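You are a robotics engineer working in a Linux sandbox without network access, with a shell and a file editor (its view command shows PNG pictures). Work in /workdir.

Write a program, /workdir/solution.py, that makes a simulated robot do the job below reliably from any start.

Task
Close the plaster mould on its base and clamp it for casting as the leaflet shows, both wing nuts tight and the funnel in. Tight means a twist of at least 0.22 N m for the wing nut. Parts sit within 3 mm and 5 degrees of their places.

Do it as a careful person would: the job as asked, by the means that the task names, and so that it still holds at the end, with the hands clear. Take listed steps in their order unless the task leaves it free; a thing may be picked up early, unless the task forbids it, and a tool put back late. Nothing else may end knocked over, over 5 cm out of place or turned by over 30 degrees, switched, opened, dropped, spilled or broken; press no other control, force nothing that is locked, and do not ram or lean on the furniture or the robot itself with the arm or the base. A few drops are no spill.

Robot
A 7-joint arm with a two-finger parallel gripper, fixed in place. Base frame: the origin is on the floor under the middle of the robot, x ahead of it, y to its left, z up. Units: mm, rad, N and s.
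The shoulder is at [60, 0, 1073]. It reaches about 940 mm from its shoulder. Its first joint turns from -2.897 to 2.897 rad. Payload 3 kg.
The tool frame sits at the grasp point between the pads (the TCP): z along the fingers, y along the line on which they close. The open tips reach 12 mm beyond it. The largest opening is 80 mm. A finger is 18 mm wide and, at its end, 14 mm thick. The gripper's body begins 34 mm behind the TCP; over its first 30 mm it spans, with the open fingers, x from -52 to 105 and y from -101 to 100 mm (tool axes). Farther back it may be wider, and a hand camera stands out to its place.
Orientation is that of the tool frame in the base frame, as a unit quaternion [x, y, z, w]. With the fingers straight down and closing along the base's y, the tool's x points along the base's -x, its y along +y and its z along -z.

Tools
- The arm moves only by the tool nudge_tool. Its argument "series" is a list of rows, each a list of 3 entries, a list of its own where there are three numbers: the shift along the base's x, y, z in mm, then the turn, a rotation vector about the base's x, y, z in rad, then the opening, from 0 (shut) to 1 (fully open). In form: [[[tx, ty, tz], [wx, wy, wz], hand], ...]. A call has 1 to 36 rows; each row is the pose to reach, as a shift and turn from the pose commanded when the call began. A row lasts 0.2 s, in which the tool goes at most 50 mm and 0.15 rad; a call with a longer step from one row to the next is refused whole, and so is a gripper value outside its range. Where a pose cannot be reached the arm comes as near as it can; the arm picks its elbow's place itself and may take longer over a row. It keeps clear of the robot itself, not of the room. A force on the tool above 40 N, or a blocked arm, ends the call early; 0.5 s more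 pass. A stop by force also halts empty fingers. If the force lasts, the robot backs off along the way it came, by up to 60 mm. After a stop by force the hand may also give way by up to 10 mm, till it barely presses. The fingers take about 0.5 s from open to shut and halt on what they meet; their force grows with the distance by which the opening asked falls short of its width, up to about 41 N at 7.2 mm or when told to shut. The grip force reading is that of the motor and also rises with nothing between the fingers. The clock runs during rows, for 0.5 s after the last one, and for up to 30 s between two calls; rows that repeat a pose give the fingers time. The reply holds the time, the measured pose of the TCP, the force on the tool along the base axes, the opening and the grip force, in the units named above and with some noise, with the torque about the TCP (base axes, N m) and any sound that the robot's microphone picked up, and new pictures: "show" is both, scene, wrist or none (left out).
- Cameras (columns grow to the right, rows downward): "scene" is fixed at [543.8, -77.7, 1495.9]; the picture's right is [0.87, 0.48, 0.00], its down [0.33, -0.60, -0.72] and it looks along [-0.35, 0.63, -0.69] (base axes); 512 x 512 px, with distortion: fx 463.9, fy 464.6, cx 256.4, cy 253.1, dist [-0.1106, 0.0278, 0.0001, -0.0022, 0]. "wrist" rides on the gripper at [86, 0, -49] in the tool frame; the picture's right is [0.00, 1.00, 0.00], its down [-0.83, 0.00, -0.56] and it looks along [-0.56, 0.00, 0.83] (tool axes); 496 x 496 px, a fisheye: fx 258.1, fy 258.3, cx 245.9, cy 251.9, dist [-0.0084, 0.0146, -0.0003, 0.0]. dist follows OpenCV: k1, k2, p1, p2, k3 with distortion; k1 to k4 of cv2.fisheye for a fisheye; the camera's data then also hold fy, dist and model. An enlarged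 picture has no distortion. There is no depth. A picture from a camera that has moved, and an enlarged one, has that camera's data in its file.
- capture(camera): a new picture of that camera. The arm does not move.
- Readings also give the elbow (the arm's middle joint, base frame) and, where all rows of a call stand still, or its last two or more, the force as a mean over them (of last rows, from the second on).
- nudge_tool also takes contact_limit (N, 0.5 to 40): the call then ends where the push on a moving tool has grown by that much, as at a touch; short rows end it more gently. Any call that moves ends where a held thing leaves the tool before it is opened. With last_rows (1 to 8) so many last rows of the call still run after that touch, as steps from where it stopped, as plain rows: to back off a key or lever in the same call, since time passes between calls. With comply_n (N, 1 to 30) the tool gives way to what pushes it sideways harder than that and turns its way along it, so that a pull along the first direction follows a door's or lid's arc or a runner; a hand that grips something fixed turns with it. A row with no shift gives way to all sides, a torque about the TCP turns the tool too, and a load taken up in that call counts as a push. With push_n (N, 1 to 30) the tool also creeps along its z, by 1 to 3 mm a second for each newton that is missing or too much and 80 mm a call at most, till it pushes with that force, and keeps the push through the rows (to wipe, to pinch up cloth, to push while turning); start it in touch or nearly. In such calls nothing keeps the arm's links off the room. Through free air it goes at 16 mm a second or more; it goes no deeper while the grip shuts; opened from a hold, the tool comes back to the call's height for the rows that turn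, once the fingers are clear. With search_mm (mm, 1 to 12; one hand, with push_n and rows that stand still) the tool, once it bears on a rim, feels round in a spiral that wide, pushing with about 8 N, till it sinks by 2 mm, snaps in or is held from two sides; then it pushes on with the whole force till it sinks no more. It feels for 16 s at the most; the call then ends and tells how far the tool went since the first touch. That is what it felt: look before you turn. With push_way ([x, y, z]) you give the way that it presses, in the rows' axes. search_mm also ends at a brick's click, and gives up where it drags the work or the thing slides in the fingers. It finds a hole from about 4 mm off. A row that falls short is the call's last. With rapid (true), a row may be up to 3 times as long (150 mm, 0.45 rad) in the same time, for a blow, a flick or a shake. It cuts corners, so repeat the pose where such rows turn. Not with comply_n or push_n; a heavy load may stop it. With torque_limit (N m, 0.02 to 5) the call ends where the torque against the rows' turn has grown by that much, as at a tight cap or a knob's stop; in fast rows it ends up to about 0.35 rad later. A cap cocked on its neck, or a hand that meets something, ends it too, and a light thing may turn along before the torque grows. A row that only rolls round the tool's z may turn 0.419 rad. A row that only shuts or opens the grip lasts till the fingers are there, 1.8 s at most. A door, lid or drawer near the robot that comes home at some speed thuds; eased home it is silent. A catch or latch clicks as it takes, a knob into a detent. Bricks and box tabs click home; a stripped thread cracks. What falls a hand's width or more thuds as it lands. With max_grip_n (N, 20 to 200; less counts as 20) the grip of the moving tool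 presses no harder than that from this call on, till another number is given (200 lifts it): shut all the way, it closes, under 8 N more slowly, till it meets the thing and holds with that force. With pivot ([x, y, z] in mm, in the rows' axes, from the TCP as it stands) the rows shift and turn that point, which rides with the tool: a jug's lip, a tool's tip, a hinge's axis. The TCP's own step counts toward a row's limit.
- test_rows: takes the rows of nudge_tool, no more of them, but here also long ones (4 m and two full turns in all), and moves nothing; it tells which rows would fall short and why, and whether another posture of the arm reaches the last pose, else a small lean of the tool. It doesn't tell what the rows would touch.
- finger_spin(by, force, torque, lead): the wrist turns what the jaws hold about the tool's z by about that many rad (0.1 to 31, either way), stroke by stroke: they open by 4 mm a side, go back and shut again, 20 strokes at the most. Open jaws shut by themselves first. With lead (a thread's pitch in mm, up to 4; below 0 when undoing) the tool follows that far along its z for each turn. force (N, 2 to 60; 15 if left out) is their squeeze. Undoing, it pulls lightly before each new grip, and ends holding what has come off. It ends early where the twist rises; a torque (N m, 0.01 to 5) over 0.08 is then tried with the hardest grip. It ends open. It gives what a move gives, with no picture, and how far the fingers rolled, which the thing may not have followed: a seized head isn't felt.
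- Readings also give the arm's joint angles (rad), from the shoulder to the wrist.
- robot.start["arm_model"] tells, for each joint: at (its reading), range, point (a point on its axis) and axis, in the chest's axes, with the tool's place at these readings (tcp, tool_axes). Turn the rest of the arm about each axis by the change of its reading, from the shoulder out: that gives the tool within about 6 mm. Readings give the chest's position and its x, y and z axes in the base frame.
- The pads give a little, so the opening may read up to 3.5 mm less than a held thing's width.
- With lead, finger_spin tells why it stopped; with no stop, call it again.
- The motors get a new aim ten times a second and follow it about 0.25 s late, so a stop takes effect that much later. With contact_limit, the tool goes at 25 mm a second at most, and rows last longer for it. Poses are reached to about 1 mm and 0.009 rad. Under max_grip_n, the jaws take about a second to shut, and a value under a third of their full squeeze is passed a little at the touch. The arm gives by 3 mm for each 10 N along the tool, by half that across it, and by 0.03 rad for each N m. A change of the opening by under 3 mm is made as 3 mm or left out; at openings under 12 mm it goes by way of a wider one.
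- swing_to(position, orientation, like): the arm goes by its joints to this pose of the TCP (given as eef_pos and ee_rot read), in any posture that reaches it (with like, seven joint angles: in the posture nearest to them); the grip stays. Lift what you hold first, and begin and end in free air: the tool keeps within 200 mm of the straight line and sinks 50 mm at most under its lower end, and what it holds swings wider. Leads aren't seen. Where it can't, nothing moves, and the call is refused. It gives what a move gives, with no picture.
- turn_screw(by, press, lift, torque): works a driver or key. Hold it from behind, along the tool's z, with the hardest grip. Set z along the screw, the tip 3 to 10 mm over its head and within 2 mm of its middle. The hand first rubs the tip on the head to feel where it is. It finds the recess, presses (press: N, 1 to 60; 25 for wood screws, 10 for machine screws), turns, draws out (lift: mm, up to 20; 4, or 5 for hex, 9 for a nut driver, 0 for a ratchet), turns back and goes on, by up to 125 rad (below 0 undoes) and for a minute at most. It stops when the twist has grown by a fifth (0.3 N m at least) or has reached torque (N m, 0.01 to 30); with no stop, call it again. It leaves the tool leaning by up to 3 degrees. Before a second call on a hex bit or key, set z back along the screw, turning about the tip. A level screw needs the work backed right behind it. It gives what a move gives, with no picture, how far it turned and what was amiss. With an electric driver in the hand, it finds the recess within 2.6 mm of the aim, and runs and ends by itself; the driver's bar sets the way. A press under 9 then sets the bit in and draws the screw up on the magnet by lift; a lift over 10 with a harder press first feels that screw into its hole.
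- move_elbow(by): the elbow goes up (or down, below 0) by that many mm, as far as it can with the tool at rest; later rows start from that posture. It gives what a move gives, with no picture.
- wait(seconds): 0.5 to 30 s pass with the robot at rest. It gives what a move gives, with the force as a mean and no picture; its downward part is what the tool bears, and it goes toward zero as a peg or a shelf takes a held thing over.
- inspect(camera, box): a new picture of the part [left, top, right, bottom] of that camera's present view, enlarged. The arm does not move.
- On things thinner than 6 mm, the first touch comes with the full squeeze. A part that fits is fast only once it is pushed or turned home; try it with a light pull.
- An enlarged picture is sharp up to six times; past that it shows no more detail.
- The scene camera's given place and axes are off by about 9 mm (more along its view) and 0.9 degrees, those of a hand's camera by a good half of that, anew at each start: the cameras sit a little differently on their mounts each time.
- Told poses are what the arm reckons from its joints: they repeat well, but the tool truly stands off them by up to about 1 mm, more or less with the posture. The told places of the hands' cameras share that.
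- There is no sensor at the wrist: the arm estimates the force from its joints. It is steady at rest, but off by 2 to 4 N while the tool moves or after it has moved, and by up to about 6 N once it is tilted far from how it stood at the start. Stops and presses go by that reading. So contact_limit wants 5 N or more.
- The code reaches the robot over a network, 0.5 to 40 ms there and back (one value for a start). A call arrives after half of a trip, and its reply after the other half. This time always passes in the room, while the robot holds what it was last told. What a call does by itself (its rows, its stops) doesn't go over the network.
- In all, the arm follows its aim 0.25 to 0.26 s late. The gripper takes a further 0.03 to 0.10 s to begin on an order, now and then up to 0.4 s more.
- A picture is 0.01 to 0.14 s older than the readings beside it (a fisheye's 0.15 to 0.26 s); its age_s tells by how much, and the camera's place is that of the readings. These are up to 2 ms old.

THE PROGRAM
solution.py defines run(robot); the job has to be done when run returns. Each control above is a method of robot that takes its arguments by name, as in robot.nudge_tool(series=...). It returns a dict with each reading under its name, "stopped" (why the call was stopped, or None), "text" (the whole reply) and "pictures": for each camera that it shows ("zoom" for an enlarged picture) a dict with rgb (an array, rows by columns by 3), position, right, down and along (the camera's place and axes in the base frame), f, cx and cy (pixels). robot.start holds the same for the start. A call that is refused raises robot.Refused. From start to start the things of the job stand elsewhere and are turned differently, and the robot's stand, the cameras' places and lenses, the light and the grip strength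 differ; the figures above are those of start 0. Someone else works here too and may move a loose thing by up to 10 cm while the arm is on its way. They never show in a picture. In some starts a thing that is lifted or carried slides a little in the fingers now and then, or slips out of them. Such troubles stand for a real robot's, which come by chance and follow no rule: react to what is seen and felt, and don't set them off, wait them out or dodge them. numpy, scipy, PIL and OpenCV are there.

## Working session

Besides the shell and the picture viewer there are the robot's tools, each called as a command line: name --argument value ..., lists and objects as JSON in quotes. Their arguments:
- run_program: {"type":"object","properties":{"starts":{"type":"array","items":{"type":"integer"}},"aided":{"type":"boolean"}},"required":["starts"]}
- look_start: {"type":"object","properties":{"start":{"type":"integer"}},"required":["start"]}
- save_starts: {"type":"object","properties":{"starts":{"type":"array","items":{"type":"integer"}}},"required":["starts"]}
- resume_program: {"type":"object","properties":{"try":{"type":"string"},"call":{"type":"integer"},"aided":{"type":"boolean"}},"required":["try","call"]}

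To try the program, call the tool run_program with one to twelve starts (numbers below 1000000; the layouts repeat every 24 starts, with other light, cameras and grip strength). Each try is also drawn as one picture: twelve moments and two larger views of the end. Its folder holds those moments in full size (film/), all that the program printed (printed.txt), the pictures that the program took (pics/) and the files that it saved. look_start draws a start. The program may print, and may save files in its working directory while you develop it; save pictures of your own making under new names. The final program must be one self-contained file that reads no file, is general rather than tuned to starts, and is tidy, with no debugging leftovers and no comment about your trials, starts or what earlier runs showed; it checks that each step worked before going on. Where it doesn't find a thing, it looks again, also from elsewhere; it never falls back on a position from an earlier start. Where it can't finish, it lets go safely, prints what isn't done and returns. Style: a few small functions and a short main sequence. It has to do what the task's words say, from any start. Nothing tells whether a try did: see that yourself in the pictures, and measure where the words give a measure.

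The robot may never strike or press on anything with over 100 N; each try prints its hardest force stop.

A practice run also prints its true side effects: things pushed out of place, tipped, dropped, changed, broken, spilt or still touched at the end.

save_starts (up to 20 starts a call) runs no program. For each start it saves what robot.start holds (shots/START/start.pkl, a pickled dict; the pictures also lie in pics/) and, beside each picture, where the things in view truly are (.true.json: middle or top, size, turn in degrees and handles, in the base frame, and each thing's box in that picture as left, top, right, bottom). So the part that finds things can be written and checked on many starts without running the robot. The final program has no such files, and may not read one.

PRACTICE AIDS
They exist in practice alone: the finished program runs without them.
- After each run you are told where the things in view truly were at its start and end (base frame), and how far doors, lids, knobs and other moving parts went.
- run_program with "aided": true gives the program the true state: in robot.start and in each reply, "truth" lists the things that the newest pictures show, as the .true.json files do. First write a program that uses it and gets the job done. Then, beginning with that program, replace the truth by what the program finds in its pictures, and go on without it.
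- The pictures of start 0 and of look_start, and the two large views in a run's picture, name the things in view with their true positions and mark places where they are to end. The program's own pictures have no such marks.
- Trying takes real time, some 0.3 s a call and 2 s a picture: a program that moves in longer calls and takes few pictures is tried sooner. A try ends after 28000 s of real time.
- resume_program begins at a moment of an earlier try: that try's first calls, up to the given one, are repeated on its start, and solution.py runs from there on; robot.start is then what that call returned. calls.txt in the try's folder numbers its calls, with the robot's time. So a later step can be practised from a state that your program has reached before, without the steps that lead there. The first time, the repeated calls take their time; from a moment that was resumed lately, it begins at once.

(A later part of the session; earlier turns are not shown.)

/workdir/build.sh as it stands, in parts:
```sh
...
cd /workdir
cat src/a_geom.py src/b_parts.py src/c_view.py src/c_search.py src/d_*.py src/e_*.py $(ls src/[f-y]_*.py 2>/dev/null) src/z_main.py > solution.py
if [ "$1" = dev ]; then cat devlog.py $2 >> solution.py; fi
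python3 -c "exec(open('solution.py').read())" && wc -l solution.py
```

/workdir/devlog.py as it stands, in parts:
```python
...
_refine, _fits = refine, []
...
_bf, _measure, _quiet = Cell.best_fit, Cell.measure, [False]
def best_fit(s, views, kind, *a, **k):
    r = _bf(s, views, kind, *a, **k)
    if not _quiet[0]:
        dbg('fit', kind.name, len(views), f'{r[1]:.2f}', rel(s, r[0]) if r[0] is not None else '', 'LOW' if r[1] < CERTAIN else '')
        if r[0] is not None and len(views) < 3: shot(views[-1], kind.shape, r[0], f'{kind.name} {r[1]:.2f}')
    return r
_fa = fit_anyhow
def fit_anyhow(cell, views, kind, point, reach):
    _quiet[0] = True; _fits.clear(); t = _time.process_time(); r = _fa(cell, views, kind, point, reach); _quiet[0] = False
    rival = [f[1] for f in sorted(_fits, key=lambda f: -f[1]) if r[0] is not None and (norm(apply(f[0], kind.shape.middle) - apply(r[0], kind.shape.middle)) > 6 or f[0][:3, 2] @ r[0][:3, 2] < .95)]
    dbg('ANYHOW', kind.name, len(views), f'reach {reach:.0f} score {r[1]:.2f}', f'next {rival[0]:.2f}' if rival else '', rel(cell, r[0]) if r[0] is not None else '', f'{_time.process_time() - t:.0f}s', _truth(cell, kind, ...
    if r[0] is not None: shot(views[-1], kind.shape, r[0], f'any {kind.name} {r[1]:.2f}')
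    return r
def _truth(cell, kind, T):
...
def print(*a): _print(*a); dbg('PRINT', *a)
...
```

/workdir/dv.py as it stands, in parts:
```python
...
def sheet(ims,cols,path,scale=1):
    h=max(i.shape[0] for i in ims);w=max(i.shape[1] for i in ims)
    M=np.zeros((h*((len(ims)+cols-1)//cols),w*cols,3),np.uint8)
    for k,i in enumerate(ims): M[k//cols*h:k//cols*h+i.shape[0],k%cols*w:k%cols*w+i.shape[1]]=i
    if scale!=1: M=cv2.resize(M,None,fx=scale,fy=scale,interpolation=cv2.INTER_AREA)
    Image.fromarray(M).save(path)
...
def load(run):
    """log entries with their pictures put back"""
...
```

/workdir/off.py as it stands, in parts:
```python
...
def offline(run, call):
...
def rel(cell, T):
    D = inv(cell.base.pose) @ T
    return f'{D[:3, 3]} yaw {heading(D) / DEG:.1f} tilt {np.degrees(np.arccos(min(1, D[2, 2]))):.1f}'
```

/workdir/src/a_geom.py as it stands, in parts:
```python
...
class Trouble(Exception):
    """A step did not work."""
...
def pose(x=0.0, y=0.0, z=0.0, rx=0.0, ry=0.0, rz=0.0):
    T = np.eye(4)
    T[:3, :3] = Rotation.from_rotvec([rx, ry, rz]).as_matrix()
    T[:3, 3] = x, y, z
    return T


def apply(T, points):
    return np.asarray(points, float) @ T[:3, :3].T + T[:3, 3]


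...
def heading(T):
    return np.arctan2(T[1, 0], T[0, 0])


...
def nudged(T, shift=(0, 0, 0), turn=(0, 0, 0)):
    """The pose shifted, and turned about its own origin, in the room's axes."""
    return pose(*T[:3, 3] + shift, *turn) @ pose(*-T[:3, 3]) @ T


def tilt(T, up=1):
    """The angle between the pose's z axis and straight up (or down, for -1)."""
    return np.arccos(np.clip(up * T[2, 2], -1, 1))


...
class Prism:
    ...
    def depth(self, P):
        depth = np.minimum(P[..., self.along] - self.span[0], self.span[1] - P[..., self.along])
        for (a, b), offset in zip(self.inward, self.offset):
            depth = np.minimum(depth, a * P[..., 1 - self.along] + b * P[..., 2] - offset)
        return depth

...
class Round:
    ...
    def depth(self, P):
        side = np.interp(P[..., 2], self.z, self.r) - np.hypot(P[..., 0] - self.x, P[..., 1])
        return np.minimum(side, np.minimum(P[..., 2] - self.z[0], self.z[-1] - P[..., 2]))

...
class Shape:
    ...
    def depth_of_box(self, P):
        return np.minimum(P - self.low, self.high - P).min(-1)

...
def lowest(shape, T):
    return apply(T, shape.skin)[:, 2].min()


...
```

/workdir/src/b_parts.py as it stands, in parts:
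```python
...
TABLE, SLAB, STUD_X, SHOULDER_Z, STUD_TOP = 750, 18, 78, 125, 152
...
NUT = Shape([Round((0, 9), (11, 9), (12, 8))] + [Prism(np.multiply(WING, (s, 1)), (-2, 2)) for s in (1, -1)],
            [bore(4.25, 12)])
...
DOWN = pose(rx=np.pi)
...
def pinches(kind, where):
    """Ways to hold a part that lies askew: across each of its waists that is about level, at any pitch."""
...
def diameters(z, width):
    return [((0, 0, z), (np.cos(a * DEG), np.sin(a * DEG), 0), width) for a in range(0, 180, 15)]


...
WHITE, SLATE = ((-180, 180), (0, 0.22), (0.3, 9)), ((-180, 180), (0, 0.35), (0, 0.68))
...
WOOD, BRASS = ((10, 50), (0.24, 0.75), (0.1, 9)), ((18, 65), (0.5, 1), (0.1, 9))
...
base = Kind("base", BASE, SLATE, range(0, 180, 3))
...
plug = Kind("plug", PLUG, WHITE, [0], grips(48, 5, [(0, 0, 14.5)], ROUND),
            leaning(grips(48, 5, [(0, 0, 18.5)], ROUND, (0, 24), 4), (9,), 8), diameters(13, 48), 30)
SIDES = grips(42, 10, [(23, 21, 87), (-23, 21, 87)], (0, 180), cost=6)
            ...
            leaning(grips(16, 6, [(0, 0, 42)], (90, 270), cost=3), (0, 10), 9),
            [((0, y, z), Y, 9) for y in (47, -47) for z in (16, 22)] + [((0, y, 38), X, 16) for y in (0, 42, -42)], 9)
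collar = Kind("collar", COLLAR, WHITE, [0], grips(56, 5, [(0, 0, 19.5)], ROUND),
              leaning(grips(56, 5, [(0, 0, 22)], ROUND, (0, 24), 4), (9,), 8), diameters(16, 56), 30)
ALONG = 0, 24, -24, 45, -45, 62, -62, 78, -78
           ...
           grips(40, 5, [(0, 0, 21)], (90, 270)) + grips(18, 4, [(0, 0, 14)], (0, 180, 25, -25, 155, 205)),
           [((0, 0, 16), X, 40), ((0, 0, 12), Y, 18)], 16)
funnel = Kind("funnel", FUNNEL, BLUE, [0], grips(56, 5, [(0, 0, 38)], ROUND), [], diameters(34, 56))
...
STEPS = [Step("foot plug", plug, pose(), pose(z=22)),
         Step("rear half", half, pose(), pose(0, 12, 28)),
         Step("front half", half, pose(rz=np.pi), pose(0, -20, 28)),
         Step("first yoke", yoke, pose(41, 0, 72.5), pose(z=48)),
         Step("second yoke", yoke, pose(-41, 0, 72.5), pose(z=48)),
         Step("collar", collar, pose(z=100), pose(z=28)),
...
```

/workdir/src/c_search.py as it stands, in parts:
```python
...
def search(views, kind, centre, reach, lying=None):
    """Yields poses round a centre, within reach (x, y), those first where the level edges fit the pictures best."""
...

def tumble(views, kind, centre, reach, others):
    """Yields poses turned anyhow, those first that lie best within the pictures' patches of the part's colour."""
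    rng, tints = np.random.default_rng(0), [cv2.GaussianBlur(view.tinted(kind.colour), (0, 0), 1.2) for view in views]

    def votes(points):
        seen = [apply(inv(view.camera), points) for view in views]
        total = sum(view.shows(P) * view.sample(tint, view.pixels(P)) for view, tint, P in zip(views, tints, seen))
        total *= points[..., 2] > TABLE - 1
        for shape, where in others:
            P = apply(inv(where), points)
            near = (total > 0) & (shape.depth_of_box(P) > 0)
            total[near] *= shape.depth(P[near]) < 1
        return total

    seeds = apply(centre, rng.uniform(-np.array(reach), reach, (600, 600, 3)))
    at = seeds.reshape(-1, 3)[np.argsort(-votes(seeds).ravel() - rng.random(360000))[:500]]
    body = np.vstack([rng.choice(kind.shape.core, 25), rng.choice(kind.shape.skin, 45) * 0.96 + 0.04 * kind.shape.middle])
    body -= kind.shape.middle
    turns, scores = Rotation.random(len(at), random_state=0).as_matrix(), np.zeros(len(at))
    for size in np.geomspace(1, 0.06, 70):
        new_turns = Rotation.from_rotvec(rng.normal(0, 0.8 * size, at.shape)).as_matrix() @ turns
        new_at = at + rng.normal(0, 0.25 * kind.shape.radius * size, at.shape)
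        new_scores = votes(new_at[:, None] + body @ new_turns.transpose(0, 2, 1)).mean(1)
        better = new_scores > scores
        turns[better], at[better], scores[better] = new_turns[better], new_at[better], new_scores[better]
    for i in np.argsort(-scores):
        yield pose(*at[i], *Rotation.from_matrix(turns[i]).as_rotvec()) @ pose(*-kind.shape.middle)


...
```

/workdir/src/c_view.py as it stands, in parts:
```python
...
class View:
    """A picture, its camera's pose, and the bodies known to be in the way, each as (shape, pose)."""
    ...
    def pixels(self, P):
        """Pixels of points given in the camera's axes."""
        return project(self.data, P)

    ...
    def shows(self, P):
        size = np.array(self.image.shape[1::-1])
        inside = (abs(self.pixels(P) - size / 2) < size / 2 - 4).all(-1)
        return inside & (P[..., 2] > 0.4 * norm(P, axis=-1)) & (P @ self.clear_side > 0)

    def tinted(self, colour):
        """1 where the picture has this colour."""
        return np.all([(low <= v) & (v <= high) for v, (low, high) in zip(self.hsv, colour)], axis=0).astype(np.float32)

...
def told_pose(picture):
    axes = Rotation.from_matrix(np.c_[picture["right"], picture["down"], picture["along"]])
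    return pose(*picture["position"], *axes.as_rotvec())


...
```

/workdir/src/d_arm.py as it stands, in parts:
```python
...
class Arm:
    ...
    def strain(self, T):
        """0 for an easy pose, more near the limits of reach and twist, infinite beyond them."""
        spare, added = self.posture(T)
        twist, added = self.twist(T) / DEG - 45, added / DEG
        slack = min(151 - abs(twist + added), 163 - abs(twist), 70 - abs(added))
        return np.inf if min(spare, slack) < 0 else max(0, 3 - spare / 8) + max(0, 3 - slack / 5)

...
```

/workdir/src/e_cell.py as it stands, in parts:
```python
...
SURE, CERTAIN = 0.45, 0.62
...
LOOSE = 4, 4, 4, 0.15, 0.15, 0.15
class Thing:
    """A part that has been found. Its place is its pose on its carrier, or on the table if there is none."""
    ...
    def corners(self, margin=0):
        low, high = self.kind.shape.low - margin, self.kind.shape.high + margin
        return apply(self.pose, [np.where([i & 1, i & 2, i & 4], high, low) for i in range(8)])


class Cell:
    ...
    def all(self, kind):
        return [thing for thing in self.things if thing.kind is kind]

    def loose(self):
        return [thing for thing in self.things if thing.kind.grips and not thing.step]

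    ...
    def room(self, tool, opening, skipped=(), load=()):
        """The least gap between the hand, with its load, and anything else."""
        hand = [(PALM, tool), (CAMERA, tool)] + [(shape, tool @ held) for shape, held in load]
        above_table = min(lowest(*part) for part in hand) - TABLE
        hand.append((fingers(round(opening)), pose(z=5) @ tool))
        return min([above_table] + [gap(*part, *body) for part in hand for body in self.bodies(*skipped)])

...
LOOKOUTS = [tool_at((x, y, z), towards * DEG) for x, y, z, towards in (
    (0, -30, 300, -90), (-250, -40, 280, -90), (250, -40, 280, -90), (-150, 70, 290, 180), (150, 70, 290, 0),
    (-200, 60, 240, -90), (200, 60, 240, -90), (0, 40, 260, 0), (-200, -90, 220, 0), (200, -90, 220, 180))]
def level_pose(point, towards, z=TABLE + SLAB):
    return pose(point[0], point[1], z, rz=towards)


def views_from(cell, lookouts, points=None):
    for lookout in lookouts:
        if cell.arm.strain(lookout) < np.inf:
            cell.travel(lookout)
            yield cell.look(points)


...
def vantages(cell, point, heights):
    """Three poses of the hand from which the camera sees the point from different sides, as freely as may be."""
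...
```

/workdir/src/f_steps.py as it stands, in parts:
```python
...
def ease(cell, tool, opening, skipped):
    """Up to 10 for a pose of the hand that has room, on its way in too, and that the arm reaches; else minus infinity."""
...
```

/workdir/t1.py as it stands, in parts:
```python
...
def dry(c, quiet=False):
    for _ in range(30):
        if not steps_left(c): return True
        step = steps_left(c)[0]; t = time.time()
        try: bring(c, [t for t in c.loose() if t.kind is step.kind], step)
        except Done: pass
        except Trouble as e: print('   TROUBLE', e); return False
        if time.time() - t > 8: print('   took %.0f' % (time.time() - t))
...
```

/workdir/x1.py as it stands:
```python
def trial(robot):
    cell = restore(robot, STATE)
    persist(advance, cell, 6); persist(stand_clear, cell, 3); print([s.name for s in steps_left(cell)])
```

```bash
cd /workdir && grep -v "measure wing\|torque" runs/022_start9/dbg.txt | cut -c1-170 | head -70
```

```text
[176] ANYHOW wing nut 3 reach 160 score 0.41 next 0.41 [-161.3  -37.1   30.7] yaw 97.6 tilt 74.7 13s | true off [ 0.7  1.7 11.7] tilt 0
[183] ANYHOW wing nut 3 reach 27 score 0.31 next 0.30 [-165.4  -41.3   35.5] yaw 69.5 tilt 167.2 12s | true off [3.3 0.7 2.3] tilt 0
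[183] fit wing nut 3 0.00  LOW
[193] ANYHOW wing nut 5 reach 420 score 0.33 next 0.39 [-161.6  -59.5   31.4] yaw -142.5 tilt 88.9 26s | true off [-2.5 -3.7  9.6] tilt 0
[199] ANYHOW wing nut 3 reach 27 score 0.30 next 0.30 [-162.3  -38.7   35.6] yaw 76.3 tilt 155.9 13s | true off [5.3 1.2 3.1] tilt 0
[199] fit wing nut 3 0.00  LOW
[199] PRINT Trouble: the wing nut is not found.
[205] ANYHOW wing nut 3 reach 160 score 0.39 next 0.38 [-156.2   47.8   -2.7] yaw -43.8 tilt 76.5 12s | true off [-2.3 -3.8 10.8] tilt 90
[212] ANYHOW wing nut 3 reach 27 score 0.76 next 0.45 [-172.4   57.1  -10.1] yaw -64.6 tilt 90.0 11s | true off [-0.6  0.   0.9] tilt 90
[212] fit wing nut 3 0.34 [-156.1   46.8   -4.1] yaw -41.6 tilt 77.9 LOW
[212] PICK wing nut cost 0.0 lean 0 w 40 [-168.6  -46.1   33.7] yaw -16.1 tilt 0.1 room 8 spare 97 twist 50
[214] fit wing nut 1 0.82 [-168.8  -45.6   12. ] yaw -105.8 tilt 0.1 
[215] fit wing nut 1 0.81 [-169.2  -45.6   12.1] yaw -105.8 tilt 0.1 
[222] grasp wing nut [ 0.5 -0.   0.3] [-0.4  0.5  0. ] 0.82 w 39.4 
[222] measure base  0.86 by [-0.   1.1  0.6] [0.1 0.1 0.1]  
[224] lower True [ 0.  -0.3 -0.4] [1.2, 0.4, 1.2]
[231] measure base  0.81 by [ 0.3 -0.6 -0.7] [-0.1 -0.  -0.1]  
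[306] PRINT Trouble: there is no way to take the wing nut.
[312] ANYHOW wing nut 3 reach 160 score 0.42 next 0.40 [-167.2   60.5  -20.6] yaw 86.2 tilt 0.6 14s | true off [-4.6  2.9  1.9] tilt 90
[318] ANYHOW wing nut 3 reach 27 score 0.80 next 0.55 [-172.4   57.1   -9.1] yaw 115.0 tilt 90.2 11s | true off [-0.   0.1  1.9] tilt 90
[318] fit wing nut 3 0.35 [-166.4   60.   -18.1] yaw 89.3 tilt 6.2 LOW
[318] PRINT Trouble: there is no way to take the wing nut.
[324] ANYHOW wing nut 3 reach 160 score 0.39 next 0.38 [-167.1   60.   -20.9] yaw 59.7 tilt 2.7 10s | true off [-5.1  3.   1.7] tilt 90
[330] ANYHOW wing nut 3 reach 27 score 0.77 next 0.52 [-172.8   56.6  -10.4] yaw -64.8 tilt 90.3 11s | true off [-0.7  0.1  0.6] tilt 90
[330] fit wing nut 3 0.37 [-166.9   59.1  -17.8] yaw 57.4 tilt 4.9 LOW
[330] PRINT Trouble: there is no way to take the wing nut.
[336] ANYHOW wing nut 3 reach 160 score 0.41 next 0.38 [-167.8   60.2  -20.4] yaw 86.8 tilt 1.9 12s | true off [-5.1  2.8  2.2] tilt 90
[342] ANYHOW wing nut 3 reach 27 score 0.78 next 0.37 [-172.6   56.9   -9.3] yaw 115.1 tilt 90.2 9s | true off [-0.3  0.2  1.7] tilt 90
[342] fit wing nut 3 0.35 [-166.6   59.9  -18.1] yaw 87.4 tilt 2.7 LOW
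[342] PRINT Trouble: there is no way to take the wing nut.
[348] ANYHOW wing nut 3 reach 160 score 0.39 next 0.38 [-167.1   60.2  -20.6] yaw 130.8 tilt 1.4 13s | true off [-5.   2.8  2. ] tilt 90
[354] ANYHOW wing nut 3 reach 27 score 0.75 next 0.50 [-172.7   56.6  -10.7] yaw 115.4 tilt 89.7 10s | true off [-0.5  0.1  0.4] tilt 90
[354] fit wing nut 3 0.37 [-167.2   58.8  -18.1] yaw 128.5 tilt 4.5 LOW
[354] PRINT Trouble: there is no way to take the wing nut.
[355] PRINT ['second wing nut', 'funnel']
[355] cpu 194
```

```bash
cd /workdir && cat > t2.py <<'EOF'
from off import *
from dv import *
c = offline('022_start9', 318 - 12 - 1); t = [t for t in c.loose() if t.kind is nut][0]
print(rel(c, t.pose), t.pose[2, :3], lowest(NUT, t.pose) - TABLE)
G = pinches(nut, t.pose); print(len(G))
for g in G:
    T = t.pose @ g.tool; print(f'{g.cost:.1f} w{g.width}', rel(c, T @ DOWN), f'strain {c.arm.strain(T):.1f} room {c.room(T, g.opening, [t]):.0f}')
L = load('022_start9'); ims = []
for i in (172, 174, 176, 208, 210, 212):
    n, k, r = L[i - 169]
    if not r['pictures']: print(i, n); continue
    p = list(r['pictures'].values())[0]; v = View(p, told_pose(p), c.white); im = p['rgb'].copy()
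    m = v.tinted(BRASS); im[(m > 0) & (cv2.erode(m, np.ones((3, 3))) == 0)] = (255, 0, 255); ims.append(im)
sheet(ims, 3, 'v/a.png')
EOF
python3 t2.py
```

```text
[-78.14   0.09 141.87] yaw -46.2 tilt 0.2 [0. 0. 1.] 160.91726130182462
80
1.4 w40 [-78.18   0.1  158.04] yaw 43.8 tilt 35.0 strain 1.0 room 5
1.0 w40 [-78.18   0.1  157.87] yaw 43.8 tilt 25.0 strain 0.0 room 6
0.6 w40 [-78.18   0.1  157.87] yaw 43.8 tilt 15.0 strain 0.0 room 7
0.2 w40 [-78.18   0.1  157.87] yaw 43.8 tilt 5.0 strain 0.0 room 8
0.2 w40 [-78.18   0.1  157.87] yaw 43.8 tilt 5.0 strain 0.0 room 8
0.6 w40 [-78.18   0.1  157.87] yaw 43.8 tilt 15.0 strain 0.0 room 7
1.0 w40 [-78.18   0.1  157.87] yaw 43.8 tilt 25.0 strain 0.0 room 5
1.4 w40 [-78.18   0.1  158.04] yaw 43.8 tilt 35.0 strain 0.0 room 5
1.8 w40 [-78.18   0.1  157.9 ] yaw 43.8 tilt 45.0 strain 0.0 room 5
2.2 w40 [-78.18   0.1  157.87] yaw 43.8 tilt 55.0 strain 0.0 room 6
1.5 w40 [-78.18   0.1  158.14] yaw 43.7 tilt 35.0 strain 1.0 room 6
1.0 w40 [-78.18   0.1  157.87] yaw 43.7 tilt 25.0 strain 0.0 room 6
0.6 w40 [-78.18   0.1  157.87] yaw 43.8 tilt 15.0 strain 0.0 room 7
0.2 w40 [-78.18   0.1  157.87] yaw 43.8 tilt 5.0 strain 0.0 room 8
0.2 w40 [-78.18   0.1  157.87] yaw 43.8 tilt 5.0 strain 0.0 room 8
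0.6 w40 [-78.18   0.1  157.87] yaw 43.8 tilt 15.0 strain 0.0 room 7
1.0 w40 [-78.18   0.1  157.87] yaw 43.9 tilt 25.0 strain 0.0 room 5
1.5 w40 [-78.18   0.1  158.14] yaw 43.9 tilt 35.0 strain 0.0 room 5
1.8 w40 [-78.18   0.1  158.  ] yaw 43.9 tilt 45.0 strain 0.0 room 5
2.2 w40 [-78.18   0.1  157.87] yaw 44.0 tilt 55.0 strain 0.0 room 6
1.4 w40 [-78.18   0.1  158.04] yaw -136.2 tilt 35.0 strain 0.8 room 5
1.0 w40 [-78.18   0.1  157.87] yaw -136.2 tilt 25.0 strain 0.0 room 5
0.6 w40 [-78.18   0.1  157.87] yaw -136.2 tilt 15.0 strain 0.0 room 7
0.2 w40 [-78.18   0.1  157.87] yaw -136.2 tilt 5.0 strain 0.0 room 8
0.2 w40 [-78.18   0.1  157.87] yaw -136.2 tilt 5.0 strain 0.0 room 8
0.6 w40 [-78.18   0.1  157.87] yaw -136.2 tilt 15.0 strain 0.0 room 7
1.0 w40 [-78.18   0.1  157.87] yaw -136.2 tilt 25.0 strain 0.0 room 6
1.4 w40 [-78.18   0.1  158.04] yaw -136.2 tilt 35.0 strain 1.0 room 5
1.8 w40 [-78.18   0.1  157.9 ] yaw -136.2 tilt 45.0 strain inf room 5
2.2 w40 [-78.18   0.1  157.87] yaw -136.2 tilt 55.0 strain inf room 6
1.5 w40 [-78.18   0.1  158.14] yaw -136.1 tilt 35.0 strain 0.7 room 5
1.0 w40 [-78.18   0.1  157.87] yaw -136.1 tilt 25.0 strain 0.0 room 5
0.6 w40 [-78.18   0.1  157.87] yaw -136.2 tilt 15.0 strain 0.0 room 7
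0.2 w40 [-78.18   0.1  157.87] yaw -136.2 tilt 5.0 strain 0.0 room 8
0.2 w40 [-78.18   0.1  157.87] yaw -136.2 tilt 5.0 strain 0.0 room 8
0.6 w40 [-78.18   0.1  157.87] yaw -136.2 tilt 15.0 strain 0.0 room 7
1.0 w40 [-78.18   0.1  157.87] yaw -136.3 tilt 25.0 strain 0.0 room 6
1.5 w40 [-78.18   0.1  158.14] yaw -136.3 tilt 35.0 strain 1.0 room 6
1.8 w40 [-78.18   0.1  158.  ] yaw -136.3 tilt 45.0 strain inf room 5
2.2 w40 [-78.18   0.1  157.87] yaw -136.4 tilt 55.0 strain inf room 6
2.1 w18 [-78.17   0.09 158.04] yaw 133.8 tilt 35.0 strain inf room 5
1.7 w18 [-78.17   0.09 157.73] yaw 133.8 tilt 25.0 strain inf room 5
1.1 w18 [-78.17   0.09 156.97] yaw 133.8 tilt 15.0 strain inf room 5
0.5 w18 [-78.17   0.09 155.78] yaw 133.8 tilt 5.0 strain inf room 6
0.5 w18 [-78.17   0.09 155.78] yaw 133.8 tilt 5.0 strain inf room 6
1.1 w18 [-78.17   0.09 156.97] yaw 133.8 tilt 15.0 strain inf room 6
1.7 w18 [-78.17   0.09 157.73] yaw 133.8 tilt 25.0 strain inf room 5
2.1 w18 [-78.17   0.09 158.04] yaw 133.8 tilt 35.0 strain inf room 5
2.5 w18 [-78.17   0.09 157.9 ] yaw 133.8 tilt 45.0 strain inf room 5
2.8 w18 [-78.17   0.09 157.3 ] yaw 133.8 tilt 55.0 strain inf room 5
2.1 w18 [-78.17   0.09 158.07] yaw 133.7 tilt 35.0 strain inf room 5
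1.7 w18 [-78.17   0.09 157.76] yaw 133.8 tilt 25.0 strain inf room 5
1.1 w18 [-78.17   0.09 157.  ] yaw 133.8 tilt 15.0 strain inf room 5
0.5 w18 [-78.17   0.09 155.82] yaw 133.8 tilt 5.0 strain inf room 6
0.5 w18 [-78.17   0.09 155.82] yaw 133.8 tilt 5.0 strain inf room 6
1.1 w18 [-78.17   0.09 157.  ] yaw 133.8 tilt 15.0 strain inf room 6
1.7 w18 [-78.17   0.09 157.76] yaw 133.8 tilt 25.0 strain inf room 5
2.1 w18 [-78.17   0.09 158.07] yaw 133.9 tilt 35.0 strain inf room 5
2.5 w18 [-78.17   0.09 157.93] yaw 133.9 tilt 45.0 strain inf room 5
2.8 w18 [-78.17   0.09 157.33] yaw 133.9 tilt 55.0 strain inf room 5
2.1 w18 [-78.17   0.09 158.04] yaw -46.2 tilt 35.0 strain 0.0 room 5
1.7 w18 [-78.17   0.09 157.73] yaw -46.2 tilt 25.0 strain 0.0 room 5
1.1 w18 [-78.17   0.09 156.97] yaw -46.2 tilt 15.0 strain 0.0 room 6
0.5 w18 [-78.17   0.09 155.78] yaw -46.2 tilt 5.0 strain 0.0 room 6
0.5 w18 [-78.17   0.09 155.78] yaw -46.2 tilt 5.0 strain 0.0 room 6
1.1 w18 [-78.17   0.09 156.97] yaw -46.2 tilt 15.0 strain 0.0 room 5
1.7 w18 [-78.17   0.09 157.73] yaw -46.2 tilt 25.0 strain inf room 5
2.1 w18 [-78.17   0.09 158.04] yaw -46.2 tilt 35.0 strain inf room 5
2.5 w18 [-78.17   0.09 157.9 ] yaw -46.2 tilt 45.0 strain inf room 5
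2.8 w18 [-78.17   0.09 157.3 ] yaw -46.2 tilt 55.0 strain inf room 5
2.1 w18 [-78.17   0.09 158.07] yaw -46.1 tilt 35.0 strain 0.0 room 5
1.7 w18 [-78.17   0.09 157.76] yaw -46.2 tilt 25.0 strain 0.0 room 5
1.1 w18 [-78.17   0.09 157.  ] yaw -46.2 tilt 15.0 strain 0.0 room 6
0.5 w18 [-78.17   0.09 155.82] yaw -46.2 tilt 5.0 strain 0.0 room 6
0.5 w18 [-78.17   0.09 155.82] yaw -46.2 tilt 5.0 strain 0.0 room 6
1.1 w18 [-78.17   0.09 157.  ] yaw -46.2 tilt 15.0 strain 0.0 room 5
1.7 w18 [-78.17   0.09 157.76] yaw -46.2 tilt 25.0 strain inf room 5
2.1 w18 [-78.17   0.09 158.07] yaw -46.3 tilt 35.0 strain inf room 5
2.5 w18 [-78.17   0.09 157.93] yaw -46.3 tilt 45.0 strain inf room 5
2.8 w18 [-78.17   0.09 157.33] yaw -46.3 tilt 55.0 strain inf room 5
```

View /workdir/v/a.png

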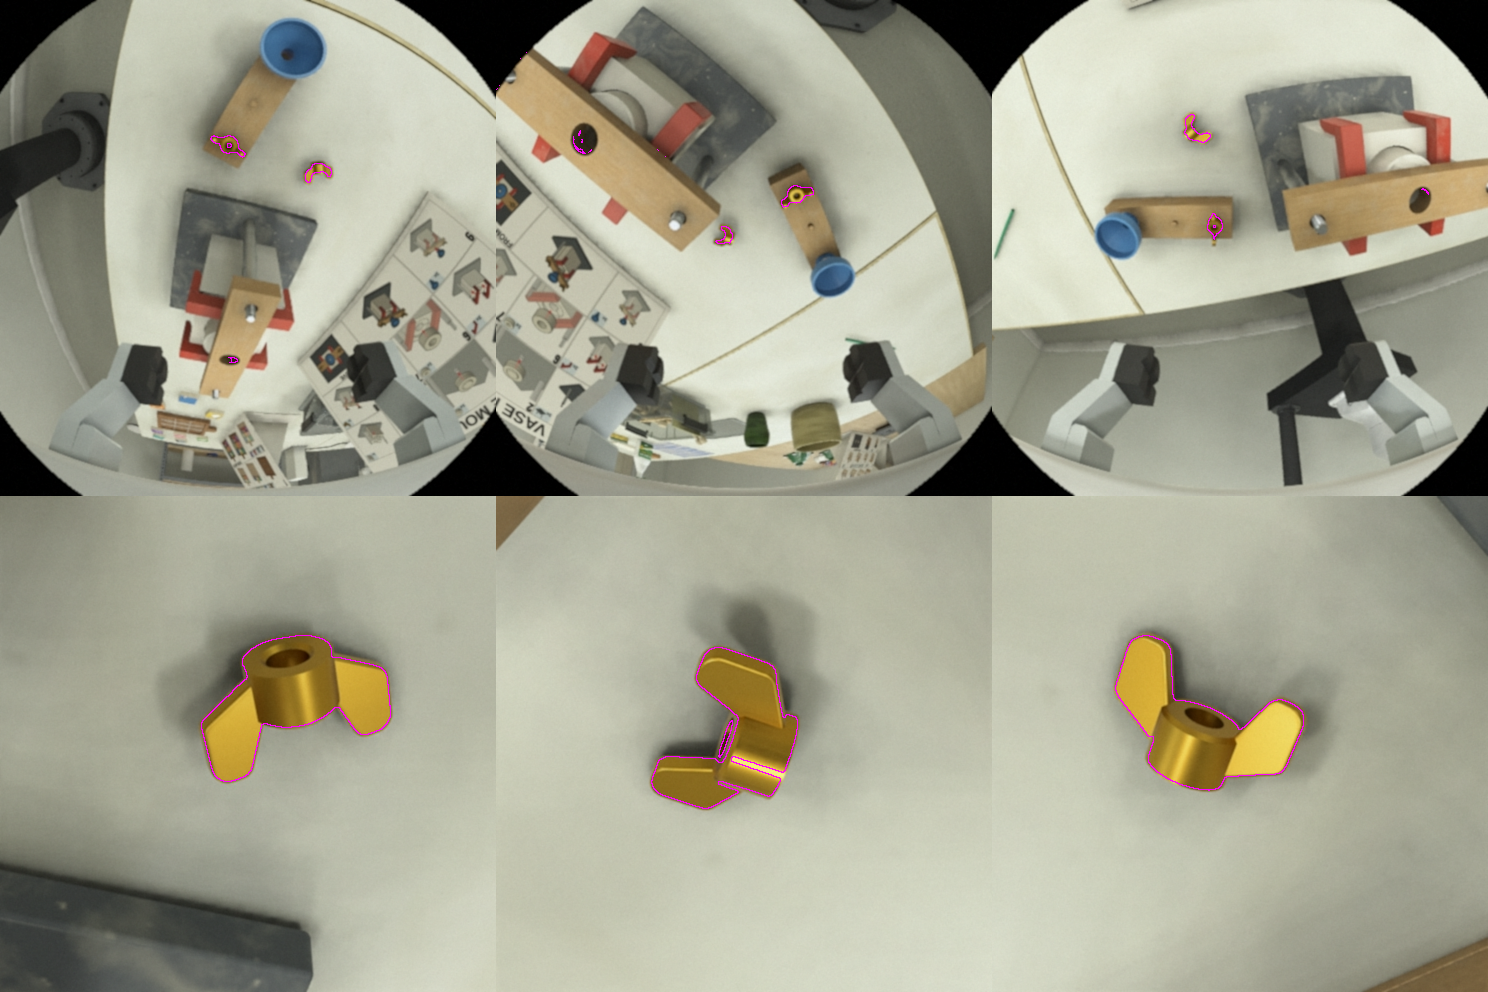

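```bash
cd /workdir && cat > t2.py <<'EOF'
from off import *
c = offline('022_start9', 305); t = [t for t in c.loose() if t.kind is nut and not t.upright][0]
print(rel(c, t.pose), t.pose[2, :3], lowest(NUT, t.pose) - TABLE)
G = pinches(nut, t.pose); print(len(G))
for g in G[:24]:
    T = t.pose @ g.tool; print(f'{g.cost:.1f} w{g.width}', rel(c, T @ DOWN), f'strain {c.arm.strain(T):.1f} room {c.room(T, g.opening, [t]):.0f} ease {ease(c, T, g.opening, [t]):.0f}')
EOF
python3 t2.py
```

```text
[-172.7   56.5  -10.2] yaw -64.6 tilt 89.9 [ 0.3 -0.9  0. ] -0.15806775872613343
20
5.2 w40 [-158.2   63.4   -3. ] yaw 25.4 tilt 35.0 strain inf room -24 ease -inf
4.7 w40 [-158.2   63.4   -3.3] yaw 25.4 tilt 25.0 strain inf room -18 ease -inf
4.2 w40 [-158.2   63.4   -4.1] yaw 25.4 tilt 15.0 strain inf room -16 ease -inf
3.6 w40 [-158.2   63.4   -5.3] yaw 25.4 tilt 5.0 strain inf room -17 ease -inf
3.6 w40 [-158.2   63.4   -5.3] yaw 25.4 tilt 5.0 strain inf room -4 ease -inf
4.2 w40 [-158.2   63.4   -4.1] yaw 25.4 tilt 15.0 strain inf room 9 ease -inf
4.7 w40 [-158.2   63.4   -3.3] yaw 25.4 tilt 25.0 strain inf room 4 ease -inf
5.2 w40 [-158.2   63.4   -3. ] yaw 25.4 tilt 35.0 strain inf room -0 ease -inf
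5.6 w40 [-158.2   63.4   -3.1] yaw 25.4 tilt 45.0 strain inf room -7 ease -inf
5.9 w40 [-158.2   63.4   -3.7] yaw 25.4 tilt 55.0 strain inf room -24 ease -inf
5.2 w40 [-158.2   63.4   -3. ] yaw -154.6 tilt 35.0 strain inf room -9 ease -inf
4.7 w40 [-158.2   63.4   -3.3] yaw -154.6 tilt 25.0 strain inf room -3 ease -inf
4.2 w40 [-158.2   63.4   -4.1] yaw -154.6 tilt 15.0 strain inf room -3 ease -inf
3.6 w40 [-158.2   63.4   -5.3] yaw -154.6 tilt 5.0 strain inf room -4 ease -inf
3.6 w40 [-158.2   63.4   -5.3] yaw -154.6 tilt 5.0 strain inf room -17 ease -inf
4.2 w40 [-158.2   63.4   -4.1] yaw -154.6 tilt 15.0 strain inf room -16 ease -inf
4.7 w40 [-158.2   63.4   -3.3] yaw -154.6 tilt 25.0 strain inf room -18 ease -inf
5.2 w40 [-158.2   63.4   -3. ] yaw -154.6 tilt 35.0 strain inf room -24 ease -inf
5.6 w40 [-158.2   63.4   -3.1] yaw -154.6 tilt 45.0 strain inf room -25 ease -inf
5.9 w40 [-158.2   63.4   -3.7] yaw -154.5 tilt 55.0 strain inf room -25 ease -inf
```

```bash
cd /workdir && python3 - <<'EOF'
p='src/b_parts.py'; s=open(p).read()
s=s.replace("diameters(13, 48), 30)","diameters(13, 48) + [((0, 0, 10), Z, 21)], 30)")
s=s.replace("diameters(16, 56), 30)","diameters(16, 56) + [((0, 0, 13), Z, 26)], 30)")
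s=s.replace("""[((0, y, z), Y, 9) for y in (47, -47) for z in (16, 22)] + [((0, y, 38), X, 16) for y in (0, 42, -42)], 9)""",
"""[((0, y, z), Y, 9) for y in (47, -47) for z in (16, 22)]
            + [((0, y, 40), axis, width) for axis, width in ((X, 16), (Z, 14)) for y in (0, 28, -28)], 9)""")
s=s.replace("((0, 0, 12), Y, 18)], 16)","((0, 0, 12), Y, 18), ((0, 0, 9), Z, 18)], 16)")
open(p,'w').write(s)

p='src/c_search.py'; s=open(p).read()
s=s.replace('''def tumble(views, kind, centre, reach, others):
    """Yields poses turned anyhow, those first that lie best within the pictures' patches of the part's colour."""
    rng, tints = np.random.default_rng(0), [cv2.GaussianBlur(view.tinted(kind.colour), (0, 0), 1.2) for view in views]
''','''def patches(view, kind, known):
    """Where the picture has the part's colour, apart from the known things that have it too."""
    tint = view.tinted(kind.colour)
    for thing in (thing for thing in known if thing.kind.colour is kind.colour or thing.kind is leaflet):
        P = apply(inv(view.camera) @ thing.pose, thing.kind.shape.skin)
        if view.shows(P).any():
            cv2.fillConvexPoly(tint, cv2.convexHull(view.pixels(P[P[:, 2] > 0.3 * norm(P, axis=1)]).astype(np.int32)), 0)
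    return cv2.GaussianBlur(tint, (0, 0), 1.2)


def tumble(views, kind, centre, reach, known):
    """Yields poses turned anyhow, those first that lie best within the pictures' patches of the part's colour."""
    rng, tints = np.random.default_rng(0), [patches(view, kind, known) for view in views]
''')
s=s.replace('''        for shape, where in others:
            P = apply(inv(where), points)
            near = (total > 0) & (shape.depth_of_box(P) > 0)
            total[near] *= shape.depth(P[near]) < 1
''','''        for thing in known:
            P = apply(inv(thing.pose), points)
            near = (total > 0) & (thing.kind.shape.depth_of_box(P) > 0)
            total[near] *= thing.kind.shape.depth(P[near]) < 1
''')
s=s.replace("seeds = apply(centre, rng.uniform(-np.array(reach), reach, (600, 600, 3)))","seeds = apply(centre, rng.uniform(-np.array(reach), reach, (600, 600, 3)))")
open(p,'w').write(s)

p='src/e_cell.py'; s=open(p).read()
i=s.index('def fit_anyhow(')
s=s[:i]+'''def fit_anyhow(cell, views, kind, centre, reach):
    """Poses and scores, the best first, for a part within reach of the centre that may have come to lie in any way."""
    grounds = [nudged(centre, (0, 0, z - centre[2, 3])) for z in TABLE + np.array([0, SLAB, SLAB + 105])
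               if abs(z - centre[2, 3]) < reach[2] + kind.shape.radius]
    ways = [None] + ([pose(rx=np.pi / 2), pose(rx=np.pi)] if kind.colour is WHITE else [])
    sources = [(search(views, kind, ground, reach[:2], way), 5) for ground in grounds for way in ways]
    sources.append(([cell.base.pose @ step.place for step in STEPS if step.kind is kind], 2))
    if kind.colour is not WHITE:
        sources.append((tumble(views, kind, centre, reach, cell.things), 30))
    fits = [cell.best_fit(views, kind, guesses, LOOSE, count=count) for guesses, count in sources]
    return sorted((f for f in fits if f[1]), key=lambda f: -f[1])


def suspects(cell, views, kind, centre, reach):
    """Up to three different poses that far pictures suggest for a part: by its colour, or by its edges if it is white."""
    chosen = []
    for T in ((T for T, _ in fit_anyhow(cell, views, kind, centre, reach)) if kind.colour is WHITE
              else tumble(views, kind, centre, reach, cell.things)):
        if len(chosen) < 3 and all(norm(Thing(kind, T).middle - other.middle) > 35 for other in chosen):
            chosen.append(Thing(kind, T))
    return chosen


def seek(cell, kind):
    """Finds a part that has got away: first round where it was last seen, then on the whole table."""
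    near, towards = np.append(cell.last_seen[:2], TABLE + 10), heading(cell.base.pose)
    cell.arm.opening = 70
    for point, reach, lookouts in ((near, (160, 160, 100), vantages(cell, near, (250, 300))),
                                   (cell.base.middle, (420, 240, 100), [cell.base.pose @ T for T in LOOKOUTS[:7]])):
        for thing in suspects(cell, list(views_from(cell, lookouts)), kind, level_pose(point, towards, TABLE + 90), reach):
            views = list(views_from(cell, vantages(cell, thing.middle, (120, 170, 220, 280)), thing.corners(12)))
            fits = fit_anyhow(cell, views, kind, pose(*thing.middle), [15 + kind.shape.radius / 2] * 3) if views else []
            for found in [found for found, score in fits if score > CERTAIN][:1]:
                flipped = kind in (bar, collar) and tilt(found) > np.pi / 2
                return cell.things.append(Thing(kind, found @ pose(z=kind.shape.high[2], rx=np.pi) if flipped else found))
    raise Trouble(f"the {kind.name} is not found")
'''
open(p,'w').write(s)

p='devlog.py'; s=open(p).read()
s=s.replace('''def fit_anyhow(cell, views, kind, point, reach):
    _quiet[0] = True; _fits.clear(); t = _time.process_time(); r = _fa(cell, views, kind, point, reach); _quiet[0] = False
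''','''def fit_anyhow(cell, views, kind, point, reach):
    _quiet[0] = True; _fits.clear(); t = _time.process_time(); R = _fa(cell, views, kind, point, reach); _quiet[0] = False; r = (R + [(None, 0)])[0]; reach = reach[0]
''').replace('''f'any {kind.name} {r[1]:.2f}')
    return r''','''f'any {kind.name} {r[1]:.2f}')
    return R''')
open(p,'w').write(s)
EOF
python3 mkres.py 018_start9 169 x1.py && ./build.sh dev res.py; cat > t2.py <<'EOF'
import t1
from off import *
c = offline('022_start9', 305); [t for t in c.loose() if t.kind is nut and t.upright][0].step = STEPS[7]; t1.dry(c)
EOF
python3 t2.py
```

```text
1458 solution.py
   TROUBLE there is no way to take the wing nut
```

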